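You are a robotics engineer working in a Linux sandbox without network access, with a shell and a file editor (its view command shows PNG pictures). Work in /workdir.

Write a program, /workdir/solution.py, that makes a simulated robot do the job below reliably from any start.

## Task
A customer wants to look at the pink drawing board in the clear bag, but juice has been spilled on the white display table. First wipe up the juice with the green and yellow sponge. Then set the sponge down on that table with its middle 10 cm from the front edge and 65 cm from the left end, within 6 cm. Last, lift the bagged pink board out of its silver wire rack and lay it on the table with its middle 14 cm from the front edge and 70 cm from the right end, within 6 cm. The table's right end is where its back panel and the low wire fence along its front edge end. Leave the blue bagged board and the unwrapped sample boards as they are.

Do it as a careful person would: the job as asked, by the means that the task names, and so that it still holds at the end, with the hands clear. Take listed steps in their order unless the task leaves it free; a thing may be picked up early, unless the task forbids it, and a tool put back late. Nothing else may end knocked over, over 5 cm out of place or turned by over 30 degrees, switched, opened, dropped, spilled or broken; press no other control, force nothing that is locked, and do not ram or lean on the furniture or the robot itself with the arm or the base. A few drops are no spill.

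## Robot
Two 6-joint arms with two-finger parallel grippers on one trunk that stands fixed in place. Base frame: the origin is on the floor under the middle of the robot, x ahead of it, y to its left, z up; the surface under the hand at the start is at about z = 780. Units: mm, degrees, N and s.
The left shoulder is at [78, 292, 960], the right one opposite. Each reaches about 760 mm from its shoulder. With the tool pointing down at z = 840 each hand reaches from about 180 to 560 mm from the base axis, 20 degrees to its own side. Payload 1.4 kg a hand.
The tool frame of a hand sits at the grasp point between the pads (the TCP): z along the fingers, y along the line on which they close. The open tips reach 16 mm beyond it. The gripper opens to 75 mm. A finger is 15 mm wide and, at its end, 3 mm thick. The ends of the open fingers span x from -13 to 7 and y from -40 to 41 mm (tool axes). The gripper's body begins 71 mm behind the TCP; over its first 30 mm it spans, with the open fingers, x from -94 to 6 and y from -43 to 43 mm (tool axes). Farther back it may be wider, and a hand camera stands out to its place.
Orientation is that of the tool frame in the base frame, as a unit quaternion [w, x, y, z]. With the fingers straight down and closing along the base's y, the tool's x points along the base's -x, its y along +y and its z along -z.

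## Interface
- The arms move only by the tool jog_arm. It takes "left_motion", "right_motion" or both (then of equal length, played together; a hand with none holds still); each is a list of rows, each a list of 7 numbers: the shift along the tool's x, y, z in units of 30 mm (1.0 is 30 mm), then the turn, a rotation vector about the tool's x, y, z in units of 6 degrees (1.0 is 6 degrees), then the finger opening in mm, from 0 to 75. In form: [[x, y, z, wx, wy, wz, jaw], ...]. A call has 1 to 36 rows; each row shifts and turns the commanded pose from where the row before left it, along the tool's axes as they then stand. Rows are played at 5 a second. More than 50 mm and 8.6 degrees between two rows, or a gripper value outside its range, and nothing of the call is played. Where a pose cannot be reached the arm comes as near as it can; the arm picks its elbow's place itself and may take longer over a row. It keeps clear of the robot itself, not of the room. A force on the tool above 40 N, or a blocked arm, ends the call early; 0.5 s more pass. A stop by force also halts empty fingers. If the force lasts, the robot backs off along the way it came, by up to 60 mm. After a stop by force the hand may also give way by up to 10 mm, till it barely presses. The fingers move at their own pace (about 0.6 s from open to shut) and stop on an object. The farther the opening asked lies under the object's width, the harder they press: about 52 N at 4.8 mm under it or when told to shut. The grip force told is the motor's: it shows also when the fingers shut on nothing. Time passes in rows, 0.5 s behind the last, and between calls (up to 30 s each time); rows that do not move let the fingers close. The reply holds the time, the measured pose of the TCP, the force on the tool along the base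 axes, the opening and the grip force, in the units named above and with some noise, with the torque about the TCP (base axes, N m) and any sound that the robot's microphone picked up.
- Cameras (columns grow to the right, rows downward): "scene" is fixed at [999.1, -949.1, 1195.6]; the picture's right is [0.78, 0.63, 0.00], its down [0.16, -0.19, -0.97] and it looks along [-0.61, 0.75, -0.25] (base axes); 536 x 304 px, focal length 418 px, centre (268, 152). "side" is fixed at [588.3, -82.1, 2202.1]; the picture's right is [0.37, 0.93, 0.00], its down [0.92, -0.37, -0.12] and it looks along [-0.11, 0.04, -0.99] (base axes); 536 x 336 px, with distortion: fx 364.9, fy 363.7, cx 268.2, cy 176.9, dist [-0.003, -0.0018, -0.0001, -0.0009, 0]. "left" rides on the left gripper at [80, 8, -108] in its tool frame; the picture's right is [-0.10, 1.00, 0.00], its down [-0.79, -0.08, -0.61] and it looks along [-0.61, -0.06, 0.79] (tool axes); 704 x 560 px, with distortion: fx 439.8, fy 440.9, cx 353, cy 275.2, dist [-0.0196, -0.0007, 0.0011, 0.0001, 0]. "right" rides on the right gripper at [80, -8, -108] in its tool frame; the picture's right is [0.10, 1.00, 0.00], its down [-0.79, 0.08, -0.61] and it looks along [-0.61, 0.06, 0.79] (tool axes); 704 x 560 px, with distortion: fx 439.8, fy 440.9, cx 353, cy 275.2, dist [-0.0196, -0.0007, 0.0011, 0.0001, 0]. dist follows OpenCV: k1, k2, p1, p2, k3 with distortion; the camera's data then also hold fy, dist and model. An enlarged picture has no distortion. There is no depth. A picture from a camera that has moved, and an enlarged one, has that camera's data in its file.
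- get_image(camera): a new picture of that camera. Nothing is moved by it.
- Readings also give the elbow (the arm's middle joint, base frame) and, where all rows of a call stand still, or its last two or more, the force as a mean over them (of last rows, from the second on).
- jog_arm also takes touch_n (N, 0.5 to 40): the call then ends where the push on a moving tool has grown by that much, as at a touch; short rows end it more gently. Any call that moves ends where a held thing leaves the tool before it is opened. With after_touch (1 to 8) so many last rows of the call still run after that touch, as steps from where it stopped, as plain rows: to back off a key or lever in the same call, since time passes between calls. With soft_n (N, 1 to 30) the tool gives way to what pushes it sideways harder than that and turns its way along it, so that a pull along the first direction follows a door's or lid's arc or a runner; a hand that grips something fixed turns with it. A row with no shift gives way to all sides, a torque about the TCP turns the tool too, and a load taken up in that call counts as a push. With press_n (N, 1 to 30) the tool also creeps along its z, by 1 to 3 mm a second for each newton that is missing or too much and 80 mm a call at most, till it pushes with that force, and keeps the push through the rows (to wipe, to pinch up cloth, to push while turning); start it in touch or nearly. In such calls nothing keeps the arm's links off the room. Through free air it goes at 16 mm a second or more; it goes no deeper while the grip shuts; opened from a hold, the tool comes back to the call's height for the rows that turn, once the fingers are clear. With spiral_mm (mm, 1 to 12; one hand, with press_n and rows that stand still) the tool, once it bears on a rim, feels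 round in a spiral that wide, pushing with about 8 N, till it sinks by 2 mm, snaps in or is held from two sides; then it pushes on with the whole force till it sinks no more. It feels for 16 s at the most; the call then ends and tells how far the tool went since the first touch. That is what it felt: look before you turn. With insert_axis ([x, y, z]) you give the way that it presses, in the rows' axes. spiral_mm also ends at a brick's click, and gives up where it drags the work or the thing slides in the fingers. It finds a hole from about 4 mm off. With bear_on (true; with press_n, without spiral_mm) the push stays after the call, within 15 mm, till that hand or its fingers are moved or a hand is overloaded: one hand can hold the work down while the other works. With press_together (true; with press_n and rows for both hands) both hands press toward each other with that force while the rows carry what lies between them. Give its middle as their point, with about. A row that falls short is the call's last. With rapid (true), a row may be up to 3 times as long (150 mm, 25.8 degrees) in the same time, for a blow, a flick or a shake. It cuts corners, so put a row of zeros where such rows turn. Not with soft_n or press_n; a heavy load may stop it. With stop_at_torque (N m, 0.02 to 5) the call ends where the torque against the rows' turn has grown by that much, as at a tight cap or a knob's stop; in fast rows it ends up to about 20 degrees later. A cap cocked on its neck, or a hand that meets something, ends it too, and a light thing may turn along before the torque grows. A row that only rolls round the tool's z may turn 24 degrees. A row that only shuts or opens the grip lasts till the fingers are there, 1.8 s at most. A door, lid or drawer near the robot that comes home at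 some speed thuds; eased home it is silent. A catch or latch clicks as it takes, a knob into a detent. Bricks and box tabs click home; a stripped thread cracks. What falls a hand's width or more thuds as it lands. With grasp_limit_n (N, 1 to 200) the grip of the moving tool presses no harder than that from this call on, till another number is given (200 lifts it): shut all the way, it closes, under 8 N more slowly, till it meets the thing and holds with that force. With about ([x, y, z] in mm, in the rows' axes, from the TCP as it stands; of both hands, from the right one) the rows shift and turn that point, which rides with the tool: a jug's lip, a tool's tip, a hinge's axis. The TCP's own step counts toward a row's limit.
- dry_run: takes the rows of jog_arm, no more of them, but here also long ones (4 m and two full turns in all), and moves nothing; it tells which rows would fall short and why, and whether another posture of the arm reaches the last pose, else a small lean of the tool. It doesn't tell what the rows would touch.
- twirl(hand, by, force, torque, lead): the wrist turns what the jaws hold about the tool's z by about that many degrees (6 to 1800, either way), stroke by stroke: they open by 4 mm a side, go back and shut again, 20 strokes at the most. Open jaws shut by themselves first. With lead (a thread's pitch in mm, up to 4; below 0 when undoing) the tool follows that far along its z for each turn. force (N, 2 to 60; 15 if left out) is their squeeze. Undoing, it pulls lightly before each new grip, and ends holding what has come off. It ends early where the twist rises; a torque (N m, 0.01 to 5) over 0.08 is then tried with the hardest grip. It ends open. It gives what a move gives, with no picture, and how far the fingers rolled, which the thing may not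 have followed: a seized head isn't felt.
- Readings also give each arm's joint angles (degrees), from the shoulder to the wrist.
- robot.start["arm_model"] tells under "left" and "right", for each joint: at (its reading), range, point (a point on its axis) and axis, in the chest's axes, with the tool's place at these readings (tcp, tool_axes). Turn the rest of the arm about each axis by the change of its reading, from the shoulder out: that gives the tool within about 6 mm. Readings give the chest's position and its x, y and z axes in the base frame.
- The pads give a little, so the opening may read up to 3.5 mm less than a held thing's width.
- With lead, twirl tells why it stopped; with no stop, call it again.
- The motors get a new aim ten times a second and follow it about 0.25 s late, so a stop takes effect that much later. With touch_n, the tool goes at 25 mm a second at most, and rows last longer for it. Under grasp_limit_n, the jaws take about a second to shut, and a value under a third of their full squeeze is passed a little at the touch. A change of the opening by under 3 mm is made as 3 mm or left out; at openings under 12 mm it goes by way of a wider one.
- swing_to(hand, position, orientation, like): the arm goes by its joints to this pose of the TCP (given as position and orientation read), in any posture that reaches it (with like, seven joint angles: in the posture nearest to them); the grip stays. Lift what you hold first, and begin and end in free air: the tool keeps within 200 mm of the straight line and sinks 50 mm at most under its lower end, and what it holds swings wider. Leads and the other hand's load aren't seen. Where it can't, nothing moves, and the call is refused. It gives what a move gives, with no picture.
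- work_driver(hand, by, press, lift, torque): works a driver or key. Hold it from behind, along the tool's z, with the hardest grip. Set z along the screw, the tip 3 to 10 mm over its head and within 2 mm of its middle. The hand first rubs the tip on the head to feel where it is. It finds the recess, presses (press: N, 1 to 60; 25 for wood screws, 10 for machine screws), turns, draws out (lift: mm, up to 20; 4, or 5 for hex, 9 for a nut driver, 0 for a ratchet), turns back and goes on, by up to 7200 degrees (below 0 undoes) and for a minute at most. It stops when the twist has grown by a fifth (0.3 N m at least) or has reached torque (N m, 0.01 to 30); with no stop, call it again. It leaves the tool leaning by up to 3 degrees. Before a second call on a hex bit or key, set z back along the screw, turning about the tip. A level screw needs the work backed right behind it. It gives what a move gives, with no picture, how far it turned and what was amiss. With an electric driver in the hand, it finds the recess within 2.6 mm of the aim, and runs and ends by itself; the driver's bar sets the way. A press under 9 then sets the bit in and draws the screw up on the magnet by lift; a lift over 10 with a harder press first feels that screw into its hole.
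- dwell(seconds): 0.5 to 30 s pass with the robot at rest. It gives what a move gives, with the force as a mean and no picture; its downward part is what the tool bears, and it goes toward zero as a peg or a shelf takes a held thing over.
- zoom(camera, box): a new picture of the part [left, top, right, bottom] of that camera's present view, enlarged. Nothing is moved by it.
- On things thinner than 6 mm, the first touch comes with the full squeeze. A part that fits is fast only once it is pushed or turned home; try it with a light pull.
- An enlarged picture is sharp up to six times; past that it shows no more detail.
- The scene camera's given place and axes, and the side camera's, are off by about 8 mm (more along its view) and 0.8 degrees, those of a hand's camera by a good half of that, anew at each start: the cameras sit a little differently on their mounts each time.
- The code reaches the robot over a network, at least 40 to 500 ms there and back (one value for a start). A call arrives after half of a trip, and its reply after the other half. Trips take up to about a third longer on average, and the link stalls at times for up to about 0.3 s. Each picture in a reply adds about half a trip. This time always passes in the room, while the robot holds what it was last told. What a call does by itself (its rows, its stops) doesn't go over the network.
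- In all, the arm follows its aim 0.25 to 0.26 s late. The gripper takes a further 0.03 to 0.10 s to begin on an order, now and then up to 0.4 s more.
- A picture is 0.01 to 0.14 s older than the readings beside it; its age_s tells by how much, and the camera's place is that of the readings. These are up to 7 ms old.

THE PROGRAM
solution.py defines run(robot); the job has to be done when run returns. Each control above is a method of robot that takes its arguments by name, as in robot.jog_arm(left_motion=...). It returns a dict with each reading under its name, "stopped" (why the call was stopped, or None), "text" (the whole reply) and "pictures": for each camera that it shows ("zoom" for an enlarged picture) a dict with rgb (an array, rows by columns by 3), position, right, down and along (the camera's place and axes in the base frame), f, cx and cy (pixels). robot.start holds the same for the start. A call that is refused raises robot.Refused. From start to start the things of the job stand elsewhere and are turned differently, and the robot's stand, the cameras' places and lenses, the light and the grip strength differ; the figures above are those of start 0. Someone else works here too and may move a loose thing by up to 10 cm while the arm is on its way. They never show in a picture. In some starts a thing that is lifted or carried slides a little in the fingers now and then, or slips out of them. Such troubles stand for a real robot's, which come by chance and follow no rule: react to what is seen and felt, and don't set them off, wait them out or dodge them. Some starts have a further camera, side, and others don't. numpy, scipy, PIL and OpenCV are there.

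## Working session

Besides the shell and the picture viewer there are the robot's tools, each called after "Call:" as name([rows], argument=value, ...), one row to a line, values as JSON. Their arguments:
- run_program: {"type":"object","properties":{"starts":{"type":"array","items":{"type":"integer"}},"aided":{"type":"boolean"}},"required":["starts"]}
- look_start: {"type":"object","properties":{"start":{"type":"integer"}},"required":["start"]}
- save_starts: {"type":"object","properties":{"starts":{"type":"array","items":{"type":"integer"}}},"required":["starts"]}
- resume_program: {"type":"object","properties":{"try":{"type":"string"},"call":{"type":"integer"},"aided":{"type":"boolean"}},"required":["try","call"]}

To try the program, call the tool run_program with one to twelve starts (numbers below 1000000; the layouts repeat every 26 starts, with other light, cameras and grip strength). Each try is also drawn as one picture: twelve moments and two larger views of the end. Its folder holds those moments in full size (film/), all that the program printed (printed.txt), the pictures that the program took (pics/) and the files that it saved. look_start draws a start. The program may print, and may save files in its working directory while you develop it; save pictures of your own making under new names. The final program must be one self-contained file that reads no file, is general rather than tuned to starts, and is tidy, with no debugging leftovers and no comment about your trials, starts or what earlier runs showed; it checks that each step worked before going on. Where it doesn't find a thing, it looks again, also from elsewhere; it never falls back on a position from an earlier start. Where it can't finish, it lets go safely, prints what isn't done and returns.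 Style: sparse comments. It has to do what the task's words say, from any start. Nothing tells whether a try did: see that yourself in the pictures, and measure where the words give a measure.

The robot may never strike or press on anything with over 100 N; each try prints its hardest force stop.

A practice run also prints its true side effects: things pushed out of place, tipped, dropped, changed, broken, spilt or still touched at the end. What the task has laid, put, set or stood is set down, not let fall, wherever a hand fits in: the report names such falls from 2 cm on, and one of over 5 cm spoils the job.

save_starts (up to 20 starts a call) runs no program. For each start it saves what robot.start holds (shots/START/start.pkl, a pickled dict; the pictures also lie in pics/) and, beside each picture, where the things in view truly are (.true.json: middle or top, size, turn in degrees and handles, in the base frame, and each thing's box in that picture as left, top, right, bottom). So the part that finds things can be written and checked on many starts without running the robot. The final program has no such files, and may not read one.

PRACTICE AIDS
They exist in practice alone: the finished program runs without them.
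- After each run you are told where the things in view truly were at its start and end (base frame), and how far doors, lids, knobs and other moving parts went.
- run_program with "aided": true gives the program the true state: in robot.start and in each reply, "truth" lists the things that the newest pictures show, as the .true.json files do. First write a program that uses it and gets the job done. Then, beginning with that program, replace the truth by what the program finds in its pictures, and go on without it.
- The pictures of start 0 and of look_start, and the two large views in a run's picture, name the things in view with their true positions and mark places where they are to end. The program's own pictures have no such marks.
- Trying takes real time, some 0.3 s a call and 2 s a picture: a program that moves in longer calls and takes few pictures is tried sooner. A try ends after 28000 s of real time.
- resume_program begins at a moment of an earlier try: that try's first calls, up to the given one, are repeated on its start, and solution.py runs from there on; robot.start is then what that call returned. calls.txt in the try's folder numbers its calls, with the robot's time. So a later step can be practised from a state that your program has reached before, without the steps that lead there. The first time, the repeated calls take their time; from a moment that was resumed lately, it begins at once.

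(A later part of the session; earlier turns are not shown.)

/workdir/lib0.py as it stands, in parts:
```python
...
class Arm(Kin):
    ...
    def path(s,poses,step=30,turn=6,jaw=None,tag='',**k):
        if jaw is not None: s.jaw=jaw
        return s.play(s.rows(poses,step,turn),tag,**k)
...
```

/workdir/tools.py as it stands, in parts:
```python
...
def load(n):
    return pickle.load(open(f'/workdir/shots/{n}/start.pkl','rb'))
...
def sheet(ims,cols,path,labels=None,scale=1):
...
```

View /workdir/start0/pics/000_scene.png

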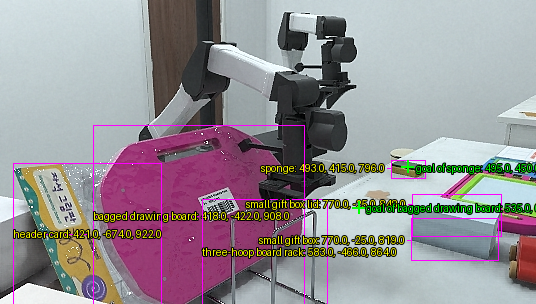

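View /workdir/start0/pics/000_side.png

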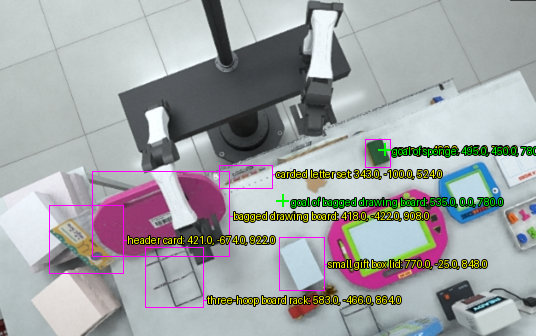

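```bash
cd /workdir; cat > /tmp/v.py <<'E'
import sys; sys.path.insert(0,'/workdir')
from tools import *
L=pickle.load(open('runs/007_start0/log.pkl','rb'))
ims=[r['pictures'][cam]['rgb'] for tag,cam,r,last in L[:-1]]
sheet(ims[:11],4,'view/a.png',list(range(11)),scale=0.6)
sheet(ims[11:],4,'view/b.png',list(range(11,22)),scale=0.6)
p=L[0][2]['pictures']['left']; print({k:(v if k!='rgb' else v.shape) for k,v in p.items()})
print(L[0][3].keys()); print(L[0][3]['text'])
print(L[-1][2]['arm_model'])
E
python /tmp/v.py
```

```text
{'position': array([ 192.9,  307.9, 1153.8]), 'right': array([0.0904, 0.9954, 0.0312]), 'down': array([ 0.542 , -0.0754,  0.837 ]), 'along': array([ 0.8355, -0.0587, -0.5463]), 'f': 439.8, 'cx': 353.0, 'cy': 275.2, 'fy': 440.9, 'dist': array([-0.0196, -0.0007,  0.0011,  0.0001,  0.    ]), 'model': 'radial', 'age_s': 0.034, 'rgb': (560, 704, 3)}
dict_keys(['stopped', 'text', 'clock', 'left_position', 'left_orientation', 'left_ft_force', 'left_mean force', 'left_moment', 'left_width', 'left_gripper_force', 'left_joint angles', 'left_elbow', 'right_position', 'right_orientation', 'right_ft_force', 'right_mean force', 'right_moment', 'right_width', 'right_gripper_force', 'right_joint angles', 'right_elbow', "left joints allow a turn about the tool's z of", 'chest position', 'chest axes', 'truth', 'pictures'])
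clock: 9.6
left_position: [303.3, 300.3, 1077.8]
left_orientation: [0.166, -0.001, 0.986, -0.001]
left_ft_force: [0.0, -1.6, 0.2]
left_mean force: [1.53, -1.27, 0.77]
left_moment: [0.02, 0.05, 0.02]
left_width: 75.0
left_gripper_force: 0.1
left_joint angles: [-0.1, -9.9, 0.0, 90.5, 80.3, 89.9, 0.0]
left_elbow: [34.1, 300.0, 1220.1]
right_position: [273.1, -299.6, 1193.7]
right_orientation: [0.394, -0.002, 0.919, -0.001]
right_ft_force: [0.9, -0.8, 2.2]
right_mean force: [0.65, -0.09, 2.16]
right_moment: [0.02, -0.03, 0.01]
right_width: 75.0
right_gripper_force: 0.1
right_joint angles: [0.2, -25.4, 0.0, 79.3, 79.7, 90.1, -0.1]
right_elbow: [-32.9, -300.1, 1199.0]
left joints allow a turn about the tool's z of: [120.0, -130.0]
chest position: [-0.1, -0.2, 960.1]
chest axes: [[1.0, 0.0, 0.0], [0.0, 1.0, 0.0], [0.0, 0.0, 1.0]]
{'left': {'at': [24.25, 4.74, 0.0, 91.09, 84.11, 90.23, 24.43], 'range': [[-148.0, 173.0], [-88.0, 118.0], [0.0, 0.0], [2.0, 175.0], [-88.0, 88.0], [2.0, 178.0], [-118.0, 118.0]], 'point': [[60.0, 300.0, -40.9], [78.2, 291.8, 0.0], [78.2, 291.8, 0.0], [98.1, 282.8, 263.1], [325.9, 180.2, 297.9], [362.0, 164.0, 223.9], [326.1, 180.3, 188.6]], 'axis': [[0.0, 0.0, -1.0], [0.4107, 0.9118, 0.0], [0.0, 0.0, 0.0], [0.4107, 0.9118, 0.0], [0.4107, 0.9118, 0.0], [0.9118, -0.4107, 0.001], [-0.0026, -0.0033, 1.0]], 'slides': [False, False, False, False, False, False, False], 'tcp': [282.4, 180.6, 57.5], 'tool_axes': [[-1.0, -0.0031, -0.0026], [-0.0031, 1.0, 0.0033], [0.0026, 0.0033, -1.0]]}, 'right': {'at': [-0.05, 51.76, 0.0, 53.09, 74.59, 89.76, 0.36], 'range': [[-148.0, 173.0], [-88.0, 118.0], [0.0, 0.0], [2.0, 175.0], [-88.0, 88.0], [2.0, 178.0], [-118.0, 118.0]], 'point': [[60.0, -300.0, -40.9], [80.0, -300.0, 0.0], [80.0, -300.0, 0.0], [287.4, -300.2, 163.4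], [539.6, -300.4, 158.6], [579.8, -300.5, 84.9], [540.6, -300.3, 49.3]], 'axis': [[0.0, 0.0, 1.0], [0.0009, 1.0, 0.0], [0.0, 0.0, 0.0], [0.0009, 1.0, 0.0], [0.0009, 1.0, 0.0], [-1.0, 0.0009, -0.0097], [0.0097, 0.0041, -0.9999]], 'slides': [False, False, False, False, False, False, False], 'tcp': [497.9, -299.4, -82.1], 'tool_axes': [[-0.9999, 0.0072, -0.0096], [0.0072, 1.0, 0.0042], [0.0097, 0.0041, -0.9999]]}}
```

View /workdir/view/a.png

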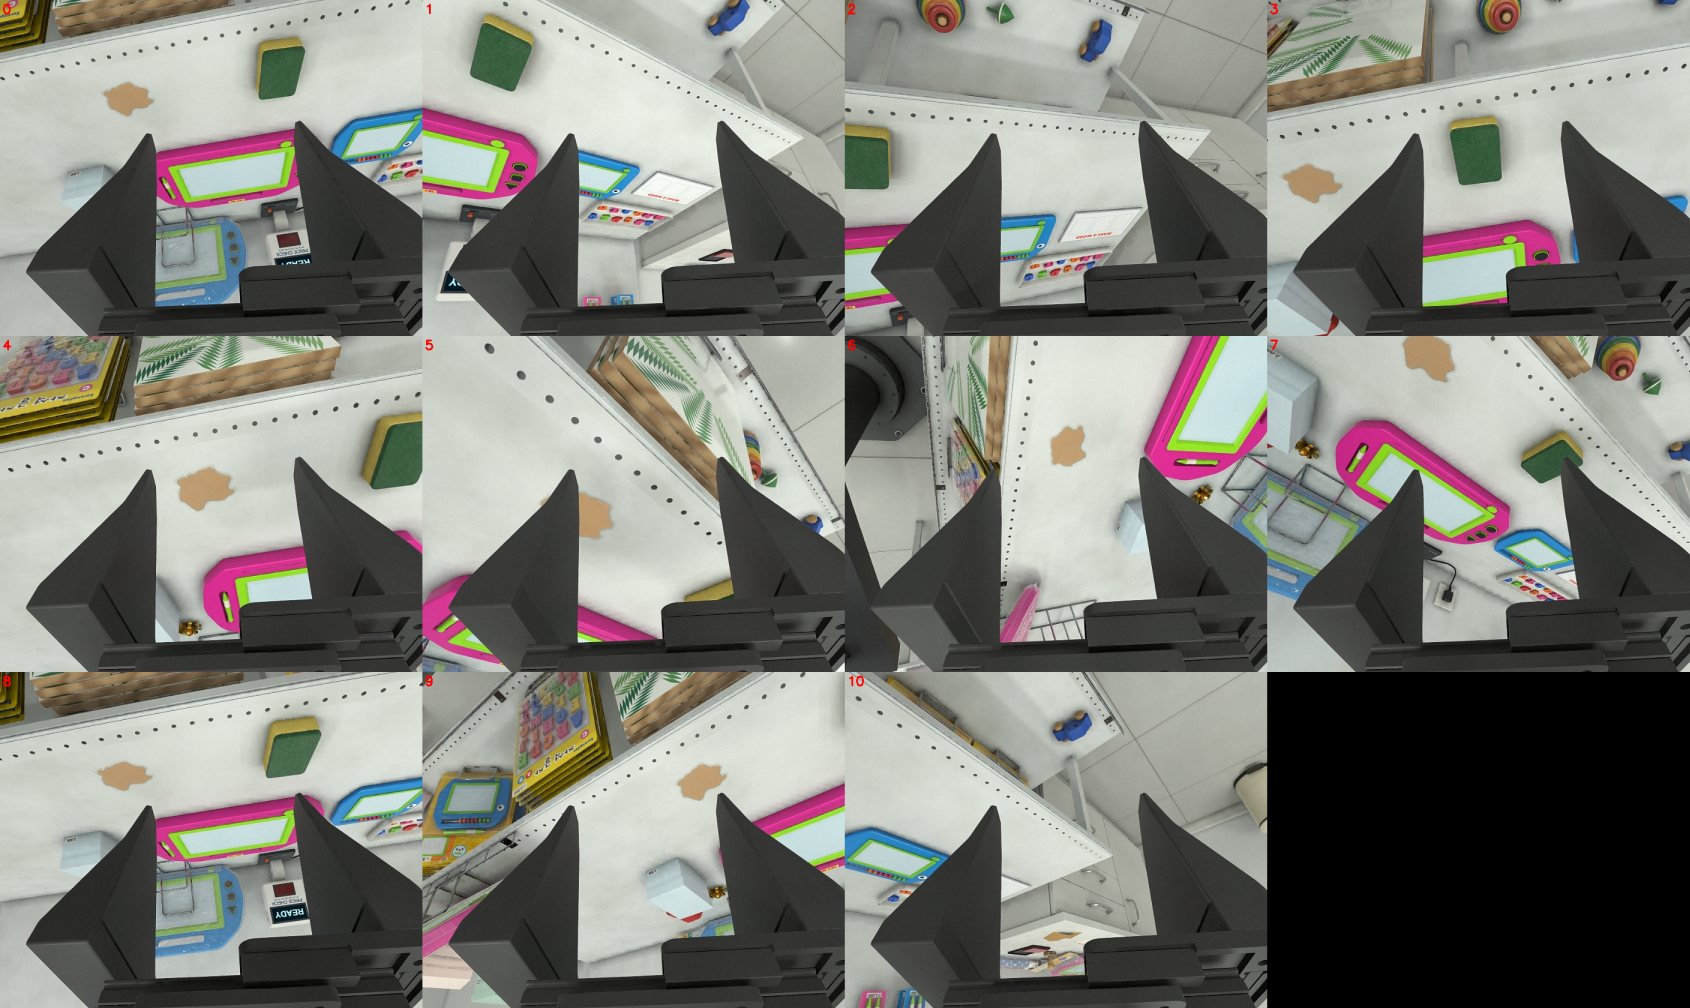

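View /workdir/view/b.png

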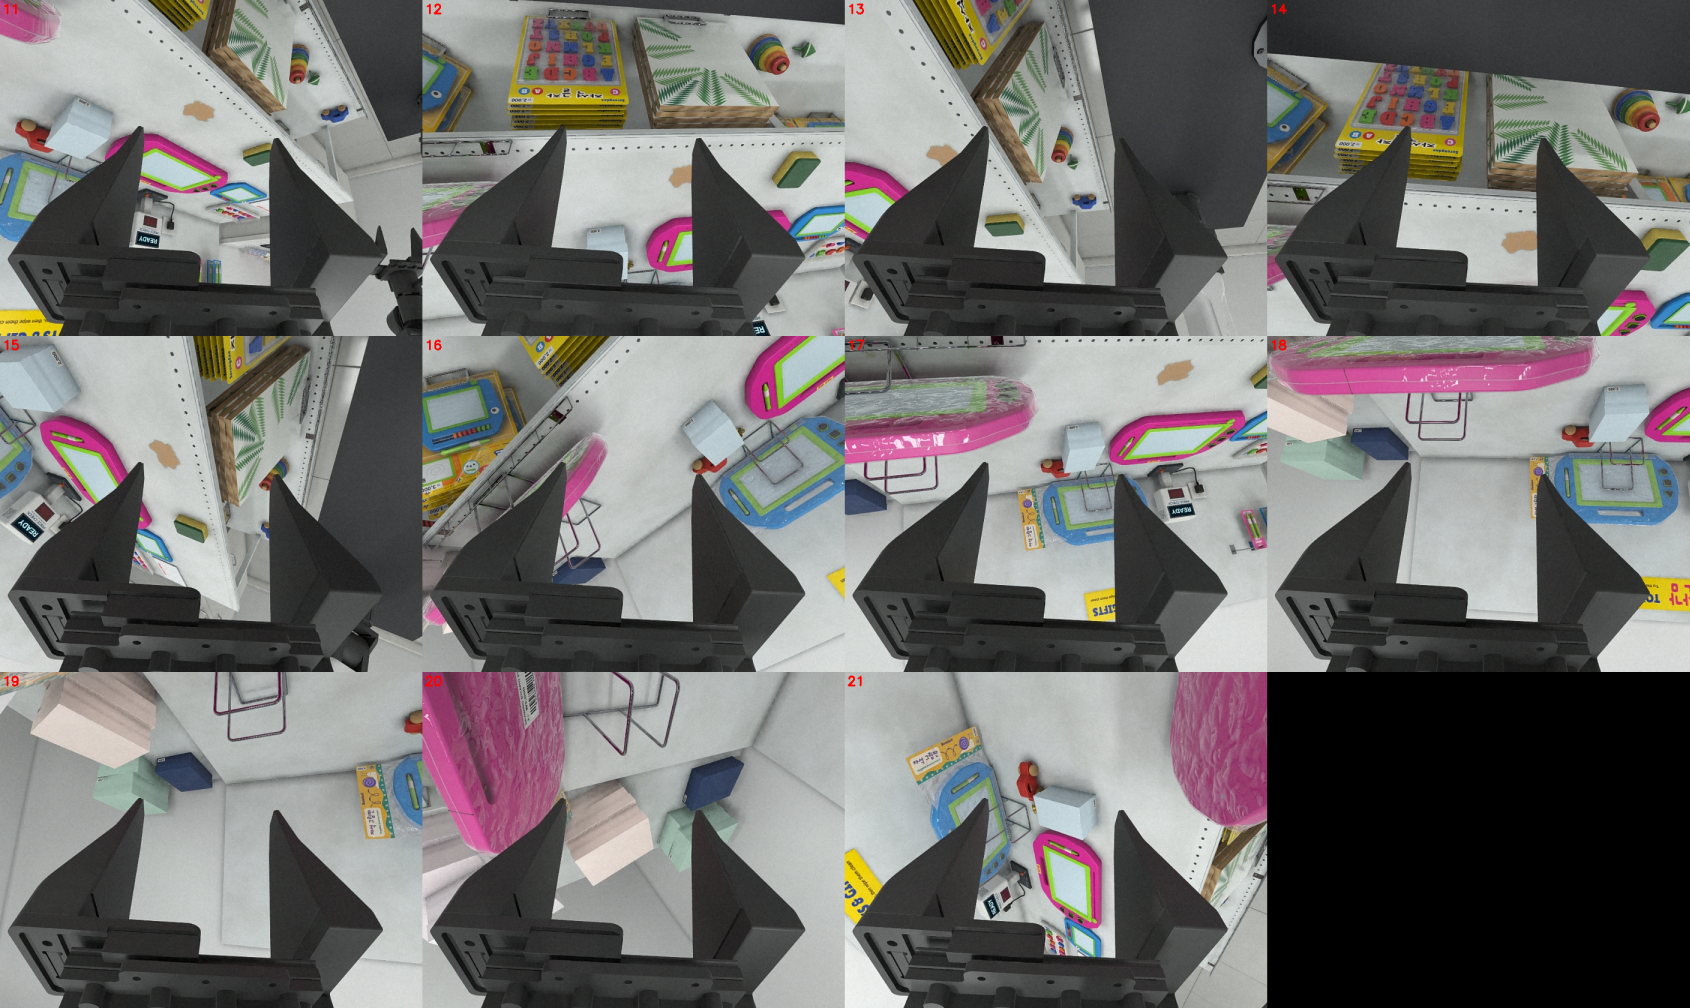

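```bash
mkdir -p /workdir/src; cd /workdir; cat > src/a_base.py <<'E'
"""Wipe up the juice, put the sponge away, and lay the bagged board on the display table."""
import cv2
import numpy as np
from scipy import ndimage
from scipy.optimize import least_squares
from scipy.spatial.transform import Rotation

TOP = 780.0
HOLE_PITCH = 25.0
HOLE_INSET = 29.0
OPEN = 75.0
JOINTS = [0, 1, 3, 4, 5, 6]
FINGERTIPS = np.array([[5.0, -39.0, 16.0], [5.0, 39.0, 16.0]])


class Trouble(Exception):
    pass


# ---------------------------------------------------------------- geometry

def shift(x=0.0, y=0.0, z=0.0):
    pose = np.eye(4)
    pose[:3, 3] = x, y, z
    return pose


def turn(x=0.0, y=0.0, z=0.0):
    pose = np.eye(4)
    pose[:3, :3] = cv2.Rodrigues(np.radians([x, y, z]))[0]
    return pose


def nudge(change):
    return shift(*change[:3]) @ turn(*change[3:])


def axes(x, y, z, origin=(0, 0, 0)):
    return np.vstack([np.column_stack([x, y, z, origin]), [0, 0, 0, 1]]).astype(float)


def inverse(pose):
    return np.linalg.inv(pose)


def apply(pose, points):
    return np.asarray(points, float) @ pose[:3, :3].T + pose[:3, 3]


def difference(a, b):
    """The shift and the turn from pose a to pose b, in a's axes."""
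    step = inverse(a) @ b
    return np.r_[step[:3, 3], Rotation.from_matrix(step[:3, :3]).as_rotvec(degrees=True)]


def between(a, b, step, angle):
    change = difference(a, b)
    count = int(max(np.linalg.norm(change[:3]) / step, np.linalg.norm(change[3:]) / angle)) + 1
    return [a @ nudge(change * (k + 1) / count) for k in range(count)]


DOWN = turn(y=180)


# ---------------------------------------------------------------- cameras

def camera_pose(picture):
    return axes(picture["right"], picture["down"], picture["along"], picture["position"])


class View:
    """A picture of a hand's camera; its place follows the arm's calibration."""

    def __init__(self, arm, picture):
        self.arm, self.rgb = arm, picture["rgb"]
        self.joints = arm.solve(camera_pose(picture) @ inverse(arm.eye), arm.joints)[0]
        self.focal = np.array([picture["f"], picture.get("fy", picture["f"])])
        self.centre = np.array([picture["cx"], picture["cy"]]) - 0.5
        self.dist = np.array(picture.get("dist", np.zeros(5)), float)
        self.size = np.array(self.rgb.shape[1::-1])

    @property
    def pose(self):
        return self.arm.forward(self.joints + self.arm.bias) @ self.arm.eye @ nudge(self.arm.mount)

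    def project(self, points, pose=None):
        local = apply(inverse(self.pose if pose is None else pose), points)
        flat = np.clip(local[..., :2] / np.maximum(local[..., 2:], 1e-3), -20, 20)
        x, y = flat[..., 0], flat[..., 1]
        k1, k2, p1, p2, k3 = self.dist
        r = np.minimum(x * x + y * y, 1.5)
        bend = np.stack([2 * p1 * x * y + p2 * (r + 2 * x * x), p1 * (r + 2 * y * y) + 2 * p2 * x * y], -1)
        return self.centre + self.focal * (flat * (1 + r * (k1 + r * (k2 + r * k3)))[..., None] + bend)

    def on_level(self, pixels, height=TOP):
        flat = ((np.asarray(pixels, float) - self.centre) / self.focal).reshape(-1, 1, 2)
        flat = cv2.undistortPoints(flat, np.eye(3), self.dist).reshape(-1, 2)
        pose = self.pose
        rays = np.c_[flat, np.ones(len(flat))] @ pose[:3, :3].T
        return pose[:3, 3] + rays * ((height - pose[2, 3]) / np.minimum(rays[:, 2:], -1e-3))


# ---------------------------------------------------------------- arms

class Arm:
    """Moves by true poses: true joint angles are the readings plus the calibrated bias."""

    def __init__(self, robot, side):
        self.robot, self.side = robot, side
        model, chest = robot.start["arm_model"][side], np.array(robot.start["chest position"])
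        self.zero = np.array(model["at"])[JOINTS]
        self.limits = np.array(model["range"])[JOINTS]
        self.twists = []
        for point, axis in zip(np.array(model["point"])[JOINTS] + chest, np.array(model["axis"])[JOINTS]):
            twist = np.zeros((4, 4))
            twist[:3, :3] = np.cross(np.eye(3), axis / np.linalg.norm(axis))
            twist[:3, 3] = -twist[:3, :3] @ point
            self.twists.append(twist)
        self.home = shift(*(model["tcp"] + chest))
        self.home[:3, :3] = Rotation.from_matrix(np.transpose(model["tool_axes"])).as_matrix()
        self.bias, self.mount, self.sag = np.zeros((3, 6))
        self.read(robot.start)
        self.aim, self.jaw = self.joints, min(self.width, OPEN)
        self.eye = inverse(self.reading) @ camera_pose(robot.start["pictures"][side])

    def forward(self, joints, with_twists=False):
        pose, twists = np.eye(4), []
        for twist, angle in zip(self.twists, np.radians(joints - self.zero)):
            if with_twists:
                twists.append(pose @ twist @ inverse(pose))
            pose = pose @ (np.eye(4) + np.sin(angle) * twist + (1 - np.cos(angle)) * twist @ twist)
        return (pose @ self.home, twists) if with_twists else pose @ self.home

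    def solve(self, goal, seed):
        """Joint angles for a pose, and whether they reach it."""
        joints = np.array(seed, float)
        for _ in range(30):
            pose, twists = self.forward(joints, True)
            error = np.r_[goal[:3, 3] - pose[:3, 3], 300 * cv2.Rodrigues(goal[:3, :3] @ pose[:3, :3].T)[0].ravel()]
            if np.linalg.norm(error) < 0.05:
                return joints, True
            slope = np.array([np.r_[t[:3] @ pose[:, 3], 300 * t[[2, 0, 1], [1, 2, 0]]] for t in twists])
            change = np.degrees(np.linalg.solve(slope @ slope.T + 25 * np.eye(6), slope @ error))
            joints += change / max(1, np.abs(change).max() / 15)
        return joints, False

    def room(self, joints):
        return np.minimum(joints - self.limits[:, 0], self.limits[:, 1] - joints).min()

    def posture(self, goal, seed=None):
        """The command for a true pose, and the degrees left to the nearest joint limit."""
        joints, reached = self.solve(goal, (self.aim if seed is None else seed) + self.bias - self.sag)
        joints = joints - self.bias + self.sag
        return joints, self.room(joints) if reached else -99.0

    def read(self, reply):
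        w, x, y, z = reply[self.side + "_orientation"]
        self.reading = shift(*reply[self.side + "_position"])
        self.reading[:3, :3] = Rotation.from_quat([x, y, z, w]).as_matrix()
        self.joints = np.array(reply[self.side + "_joint angles"])[JOINTS]
        self.width = reply[self.side + "_width"]
        self.force = np.array(reply.get(self.side + "_mean force", reply[self.side + "_ft_force"]))

    @property
    def pose(self):
        return self.forward(self.joints + self.bias)

    @property
    def target(self):
        return self.forward(self.aim - self.sag + self.bias)

    def play(self, postures, **options):
        """Returns why the motion was stopped, or None."""
        for first in range(0, len(postures), 36):
            part = postures[first:first + 36]
            poses = [self.forward(joints) for joints in [self.aim] + part]
            rows = [(difference(a, b) / [30, 30, 30, 6, 6, 6]).tolist() + [float(self.jaw)]
                    for a, b in zip(poses, poses[1:])]
            reply = self.robot.jog_arm(**{self.side + "_motion": rows}, **options)
            self.read(reply)
            self.aim = part[-1]
            stopped = reply["stopped"] or ("out of reach" if "out of reach" in reply["text"] else None)
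            note(self.side, 'play', len(rows), options, 'p', self.pose[:3, 3], 'err', difference(self.target, self.pose), 'q', self.joints, 'F', self.force, 'w', self.width, stopped or '')  #DBG
            if stopped:
                self.aim = self.joints + self.sag
                return stopped
        return None

    def plan(self, goals, step, angle):
        postures, last = [self.aim], self.target
        for goal in goals:
            for pose in between(last, goal, step, angle):
                joints, room = self.posture(pose, postures[-1])
                if room < min(0.5, self.room(self.aim) - 1):
                    note('unreachable', pose[:3, 3], joints, room)  #DBG
                    raise Trouble("a pose is out of the %s arm's reach" % self.side)
                postures.append(joints)
            last = goal
        return postures[1:]

    def move(self, *goals, step=30, angle=6, **options):
        self.expect_free(self.play(self.plan(goals, step, angle), **options))

    def swing(self, joints, step=42, angle=7.5):
        way = np.linspace(self.aim, joints, 201)
        postures, last = [], self.forward(self.aim)
        for here, ahead in zip(way, way[1:]):
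            change = difference(last, self.forward(ahead))
            if np.linalg.norm(change[:3]) > step or np.linalg.norm(change[3:]) > angle:
                postures.append(here)
                last = self.forward(here)
        self.expect_free(self.play(postures + [way[-1]]))

    def settle(self, goal, tolerance=2.0, tries=3):
        """Takes up the joints' sag, in free air."""
        for _ in range(tries):
            error = difference(goal, self.pose)
            if np.linalg.norm(error[:3]) < tolerance and np.linalg.norm(error[3:]) < tolerance:
                return
            self.sag = self.aim - self.joints
            self.move(goal, step=10, angle=3)

    def grip(self, opening, **options):
        self.jaw = opening
        self.play([self.aim] * 2, **options)

    def expect_free(self, stopped):
        if stopped:
            raise Trouble("the %s arm was stopped: %s" % (self.side, stopped))

    def look(self):
        return View(self, self.robot.get_image(camera=self.side)["pictures"][self.side])
E
cat > src/b_calib.py <<'E'


# ---------------------------------------------------------------- calibration on the table's holes

def dark_spots(view):
    grey = cv2.cvtColor(view.rgb, cv2.COLOR_RGB2GRAY)
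    ground = cv2.medianBlur(grey, 31).astype(np.float32)
    dark = np.clip(1 - cv2.GaussianBlur(grey.astype(np.float32), (0, 0), 0.7) / np.maximum(ground, 1), 0, 1)
    mask = (dark > 0.2) & (ground > 0.55 * np.percentile(ground, 90))
    _, labels, stats, _ = cv2.connectedComponentsWithStats(mask.astype(np.uint8))
    corner, size, area = stats[:, :2], stats[:, 2:4], stats[:, 4]
    good = (area >= 3) & (area < 400) & (area > 0.45 * size.prod(1)) & (size.max(1) < 3 * size.min(1))
    good &= (corner > 0).all(1) & (corner + size < view.size).all(1)
    return np.reshape(ndimage.center_of_mass(dark, labels, np.flatnonzero(good)), (-1, 2))[:, ::-1]


def follow_row(points, first, second):
    row = {0: first, 1: second}
    for way, number in ((1, 1), (-1, 0)):
        missed = 0
        while missed < (8 if len(row) > 3 else 1):
            number += way
            near = sorted(row, key=lambda k: abs(k - number))[:6]
            slope, origin = np.polyfit(near, points[[row[k] for k in near]], 1)
            distance = np.linalg.norm(points - (slope * number + origin), axis=1)
            if distance.min() < 2.5 + 0.7 * missed:
                row[number], missed = distance.argmin(), 0
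            else:
                missed += 1
    return row


def hole_row(view):
    """Running numbers and pixels of the holes along the table's front edge."""
    pixels = dark_spots(view)
    if len(pixels) < 8:
        return None
    points = view.on_level(pixels)[:, :2]
    near = np.linalg.norm(points - view.pose[:2, 3], axis=1) < 800
    pixels, points = pixels[near], points[near]
    steps = points[None] - points[:, None]
    length = np.linalg.norm(steps, axis=2)
    rows, used = [], set()
    for first, second in zip(*np.nonzero((np.abs(length / HOLE_PITCH - 1) < 0.22) & (steps[..., 1] > 0.9 * length))):
        row = {} if first in used else follow_row(points, first, second)
        if len(row) >= 8 and len(row) > 0.6 * np.ptp(list(row)):
            used |= set(row.values())
            rows.append(row)
    if not rows:
        return None
    # the shelf below has holes too, nearer to the robot
    front = max(points[list(row.values()), 0].mean() for row in rows)
    row = max((row for row in rows if points[list(row.values()), 0].mean() > front - 40), key=len)
    return np.array(list(row)), pixels[list(row.values())]


def gripper_mask(views):
    brightest = cv2.GaussianBlur(np.max([view.rgb.max(2) for view in views], 0), (0, 0), 0.8)
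    level = (np.percentile(brightest, 80) + np.median(brightest[-40:, 250:450])) / 2
    dark = cv2.morphologyEx((brightest < level).astype(np.uint8), cv2.MORPH_OPEN, np.ones((3, 3)))
    labels = cv2.connectedComponents(dark)[1]
    return np.isin(labels, labels[-3, 250:450]) & (labels > 0)


def fingertip_pixels(view, mask):
    tips = []
    for column, _ in view.project(FINGERTIPS, view.arm.eye).astype(int):
        rows, columns = np.nonzero(mask[:, column - 70:column + 70])
        tip = rows < rows.min() + 6
        tips.append([columns[tip].mean() + column - 70, rows.min() - 0.5])
    return np.array(tips)


def calibrate(arms, views):
    """Fits the joints' bias and the cameras' mounts; returns the frame of the table's front edge."""
    seen = [(view, *row) for view, row in zip(views, map(hole_row, views)) if row]
    depths = np.array([view.on_level(pixels)[:, 0].mean() for view, _, pixels in seen])
    seen = [row for row, depth in zip(seen, depths) if abs(depth - np.median(depths)) < 70]
    if any(sum(view.arm is arm for view, _, _ in seen) < 3 for arm in arms):
        raise Trouble("the table's front edge was not seen well enough")
    tips = []
    for arm in arms:
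        own = [view for view in views if view.arm is arm]
        arm.hidden = gripper_mask(own)
        tips.append((own[0], fingertip_pixels(own[0], arm.hidden)))
    spread = np.tile([1, 1, 1, 2.5, 2.5, 2.5, 4, 4, 4, 0.5, 0.5, 0.5], 2)

    def residuals(values, tie):
        for arm, part in zip(arms, values[:24].reshape(2, 12)):
            arm.bias, arm.mount = part[:6], part[6:]
        depth, yaw, phase = values[24:27]
        errors = [values[:24] / spread, [yaw / 0.7]]
        for (view, numbers, pixels), origin in zip(seen, values[27:]):
            holes = apply(shift(depth, 0, TOP) @ turn(z=yaw), np.outer(origin + numbers * HOLE_PITCH, [0, 1, 0]))
            errors.append((view.project(holes) - pixels).ravel() / (0.25 * np.sqrt(len(numbers))))
            errors.append([tie * np.sin((origin - phase) * np.pi / HOLE_PITCH)])
        for view, pixels in tips:
            errors.append((view.project(FINGERTIPS, view.arm.eye @ nudge(view.arm.mount)) - pixels).ravel() / 2)
        return np.concatenate(errors)

    origins = [np.mean(view.on_level(pixels)[:, 1] - numbers * HOLE_PITCH) for view, numbers, pixels in seen]
    values = least_squares(residuals, np.r_[np.zeros(24), np.median(depths), 0, 0, origins], args=(0,)).x
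    values[26] = np.angle(np.exp(2j * np.pi * values[27:] / HOLE_PITCH).sum()) * HOLE_PITCH / (2 * np.pi)
    note('phases', ''.join(v.arm.side[0] for v, _, _ in seen), (values[27:] - values[26] + 12.5) % 25 - 12.5, 'row', values[24:27])  #DBG
    fit = least_squares(residuals, values, args=(15,), loss="soft_l1", f_scale=2)
    residuals(fit.x, 0)
    note('calibrated', 'cost', round(fit.cost, 1), fit.x[:12], fit.x[12:24], 'row', fit.x[24:27], 'rms', np.sqrt(np.mean(fit.fun[25:] ** 2)).round(2))  #DBG
    return shift(fit.x[24], 0, TOP) @ turn(z=fit.x[25]) @ shift(-HOLE_INSET, fit.x[26])
E
cat > dev.py <<'E'
import sys, pickle, glob, re, time, numpy as np
np.set_printoptions(precision=1,suppress=True,linewidth=220)
def source(final=False):
    s=''.join(open(f).read() for f in sorted(glob.glob('/workdir/src/[a-y]_*.py')))
    if final: s=''.join(l for l in s.splitlines(True) if '#DBG' not in l)
    return s
def note(*a): print(*a)
exec(compile(source(),'src','exec'))
class Fake:
    def __init__(s,start): s.start=start
def things(r): return {x['name']:x for x in r['truth']}
E
cat > /tmp/t.py <<'E'
import sys; sys.path.insert(0,'/workdir')
from dev import *
for run in sorted(glob.glob('runs/007*')):
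    try: L=pickle.load(open(run+'/log.pkl','rb'))
    except Exception as e: continue
    if L[-1][0]!='start': continue
    st=L[-1][2]; tab=np.array(things(st)['display table front']['top'])
    for sel in (range(22),[0,1,4,6,7,9,11,12,14,16]):
        arms={s:Arm(Fake(st),s) for s in('left','right')}
        V=[]
        for i in sel:
            tag,cam,r,last=L[i]; arms[cam].read(last); V.append(View(arms[cam],r['pictures'][cam]))
        t=time.time(); T=calibrate(list(arms.values()),V); print(run,'front err',T[0,3]-(tab[0]-140),'phase',(T[1,3]-tab[1])%25,'t',time.time()-t)
    print()
E
python /tmp/t.py
```

```text
phases lllllllllllrrrrrrrr [ 1.6  2.1  2.8 -1.   0.7  1.   1.4  2.6  2.5  0.6  2.3 -0.9 -0.8 -0.8 -1.1 -3.  -5.4 -2.9 -3.3] row [421.8   0.1   8.5]
calibrated cost 81.4 [ 1.2  0.1 -0.1  0.4  3.9 -2.5 -5.7  2.5  5.4 -0.4  0.  -0.1] [ -0.5   1.3  -1.   -0.1  -1.6   0.4   3.2   5.1 -12.4   0.2  -0.2  -0.2] row [420.8  -0.    8.7] rms 0.46
runs/007_start0 front err -3.182963450920738 phase 8.68917434391966 t 2.213212490081787
phases llllllrrrr [ 1.5  1.7  0.6  1.4  2.5  0.7 -5.3 -6.2 -5.   8.2] row [426.6   1.1  -9.5]
calibrated cost 35.1 [ 1.4 -0.2 -0.   0.6  3.8 -2.6 -6.1  2.   6.8 -0.3  0.  -0. ] [ -0.6   1.1  -1.5   0.5  -1.8   0.9   3.9   5.1 -10.5   0.5  -0.3  -0.4] row [418.3  -0.4 -18. ] rms 0.33
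runs/007_start0 front err -5.782440902354381 phase 7.2133217002091214 t 1.195831060409546

phases lllllllllllrrrrrr [-1.   1.2  2.3 -1.7 -0.7 -2.3  1.   1.9  1.5 -0.7  2.2 -0.1  0.6 -1.2 -3.4 -4.2  7.9] row [447.1  -2.2  10.7]
calibrated cost 222.0 [ 1.1  1.  -0.5  3.4 -0.6  3.1 -3.7  0.6 -7.3 -0.1 -0.2 -0.7] [-1.4 -0.6  2.   4.2  1.  -3.5 -2.4 -0.9  2.   0.1  0.1  0.3] row [451.3  -1.2  18.1] rms 1.55
runs/007_start14 front err -22.34396868885068 phase 18.66568860207667 t 1.9380316734313965
phases llllllrrrr [-1.   1.3 -0.8  1.   2.1 -0.7  5.   1.3 -3.3 -7. ] row [447.9  -2.   11.9]
calibrated cost 167.4 [ 1.5  0.8 -1.   3.8 -0.7  3.3 -4.6 -0.1 -4.7  0.  -0.2 -0.4] [-1.7 -0.2  0.4  5.6  0.7 -3.3 -2.  -0.5  3.9  0.4 -0.   0.2] row [448.9  -1.7  14.4] rms 1.92
runs/007_start14 front err -24.684315730210074 phase 15.263945102888556 t 1.0740492343902588

phases lllllllllllrrrrrrr [-1.2  0.9  2.7 -1.2 -0.9 -2.   1.5  0.4  1.1 -0.7  1.5  0.9  0.5  2.2  0.  -0.5 -5.7 -1. ] row [472.9  -1.4  -3.4]
calibrated cost 86.5 [ 1.8  0.7 -1.  -1.   1.2 -0.6  0.   0.1 -3.8 -0.1  0.2 -0.1] [-1.7  1.1  0.3  0.7 -0.7  2.5  0.4  4.  -3.3  0.1  0.4  0.3] row [471.4  -1.5  -4. ] rms 0.52
runs/007_start20 front err -2.6471861645709964 phase 21.76983414734542 t 1.7425007820129395
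phases llllllrrrr [-0.4  1.6 -0.1  2.2  1.2  0.1 -1.5 -2.9 -2.4 10.4] row [477.2  -0.5   2.3]
calibrated cost 40.0 [ 1.9  0.6 -1.1 -0.8  1.2 -0.5 -0.7 -0.2 -2.6 -0.1  0.3  0.1] [-1.7  0.7 -0.3  1.5 -0.7  2.7  1.3  4.1 -0.1  0.4  0.2  0.2] row [470.6  -1.6  -5.2] rms 0.43
runs/007_start20 front err -3.4952108892653655 phase 20.60223325601737 t 1.077052354812622

phases lllllllllllrrrrr [ 0.7  1.5  2.1 -0.7 -1.2 -2.7  1.4  0.2  1.2 -0.7  2.2 -2.2 -1.6  1.  -0.3 -0.9] row [428.3   0.2   3.2]
calibrated cost 73.1 [ 0.8  1.  -0.8 -0.8  1.6  4.1  0.6  6.5 -4.4 -0.4  0.3 -0.3] [ 0.2  0.5 -0.3 -0.9  1.4 -2.   1.   5.4 -3.2 -0.7 -0.5 -0.4] row [425.7  -0.1   1.8] rms 0.51
runs/007_start3 front err 1.6571750220132913 phase 1.8481873352577054 t 1.836749792098999
phases llllllrrr [ 0.3  1.5 -1.9  0.6 -0.2 -1.5  0.4 -0.2  1. ] row [428.2   0.1   3.1]
calibrated cost 27.1 [ 0.6  0.9 -1.  -0.6  1.6  4.2 -0.3  6.2 -2.7 -0.3  0.4 -0.2] [ 0.6  0.2 -0.6 -0.6  1.6 -2.   1.2  5.2  0.7 -0.6 -0.6 -0.4] row [427.2   0.2   3.5] rms 0.35
runs/007_start3 front err 3.150862962851761 phase 3.385792238847273 t 0.7509803771972656
Traceback (most recent call last):
  File "/tmp/t.py", line 13, in <module>
    t=time.time(); T=calibrate(list(arms.values()),V); print(run,'front err',T[0,3]-(tab[0]-140),'phase',(T[1,3]-tab[1])%25,'t',time.time()-t)
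                     ~~~~~~~~~^^^^^^^^^^^^^^^^^^^^^^^
  File "src", line 317, in calibrate
  File "src", line 301, in fingertip_pixels
ValueError: zero-size array to reduction operation minimum which has no identity
```

```bash
cd /workdir; cat > /tmp/t.py <<'E'
import sys; sys.path.insert(0,'/workdir')
from dev import *
from tools import sheet
ims=[];lab=[]
for run in sorted(glob.glob('runs/007*')):
    try: L=pickle.load(open(run+'/log.pkl','rb'))
    except Exception as e: continue
    if L[-1][0]!='start': continue
    st=L[-1][2]
    arms={s:Arm(Fake(st),s) for s in('left','right')}
    V=[]
    for i in range(22):
        tag,cam,r,last=L[i]; arms[cam].read(last); V.append(View(arms[cam],r['pictures'][cam]))
    for s in arms:
        own=[v for v in V if v.arm.side==s]; m=gripper_mask(own)
        im=np.max([v.rgb for v in own],0).copy(); im[cv2.morphologyEx(m.astype('u1'),cv2.MORPH_GRADIENT,np.ones((3,3)))>0]=(255,0,0)
        try:
            t=fingertip_pixels(own[0],m); print(run,s,t.ravel(),own[0].project(FINGERTIPS,own[0].arm.eye).ravel())
        except Exception as e: print(run,s,e)
        ims.append(im); lab.append(run[-7:]+s)
sheet(ims,4,'view/a.png',lab,scale=0.6)
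E
python /tmp/t.py
```

```text
runs/007_start0 left [246.9 221.5 498.3 201.5] [234.8 233.5 470.7 213.4]
runs/007_start0 right [232.7 209.5 460.9 229.5] [235.2 216.1 472.  236.3]
runs/007_start14 left [251.5 234.5 484.5 216.5] [233.8 232.9 470.7 213.3]
runs/007_start14 right [235.8 219.5 484.  238.5] [235.6 214.7 472.1 235.3]
runs/007_start20 left [235.8 236.5 473.5 214.5] [235.1 235.3 471.5 215. ]
runs/007_start20 right [219.  206.5 467.  228.5] [231.9 216.3 468.5 236.4]
runs/007_start3 left [234.8 216.5 473.8 196.5] [236.2 237.6 472.6 217.8]
runs/007_start3 right [234.  196.5 473.4 217.5] [233.6 218.1 470.5 237.7]
runs/007_start4 left [227.9 250.5 476.8 229.5] [235.  234.6 471.2 214.9]
runs/007_start4 right zero-size array to reduction operation minimum which has no identity
```

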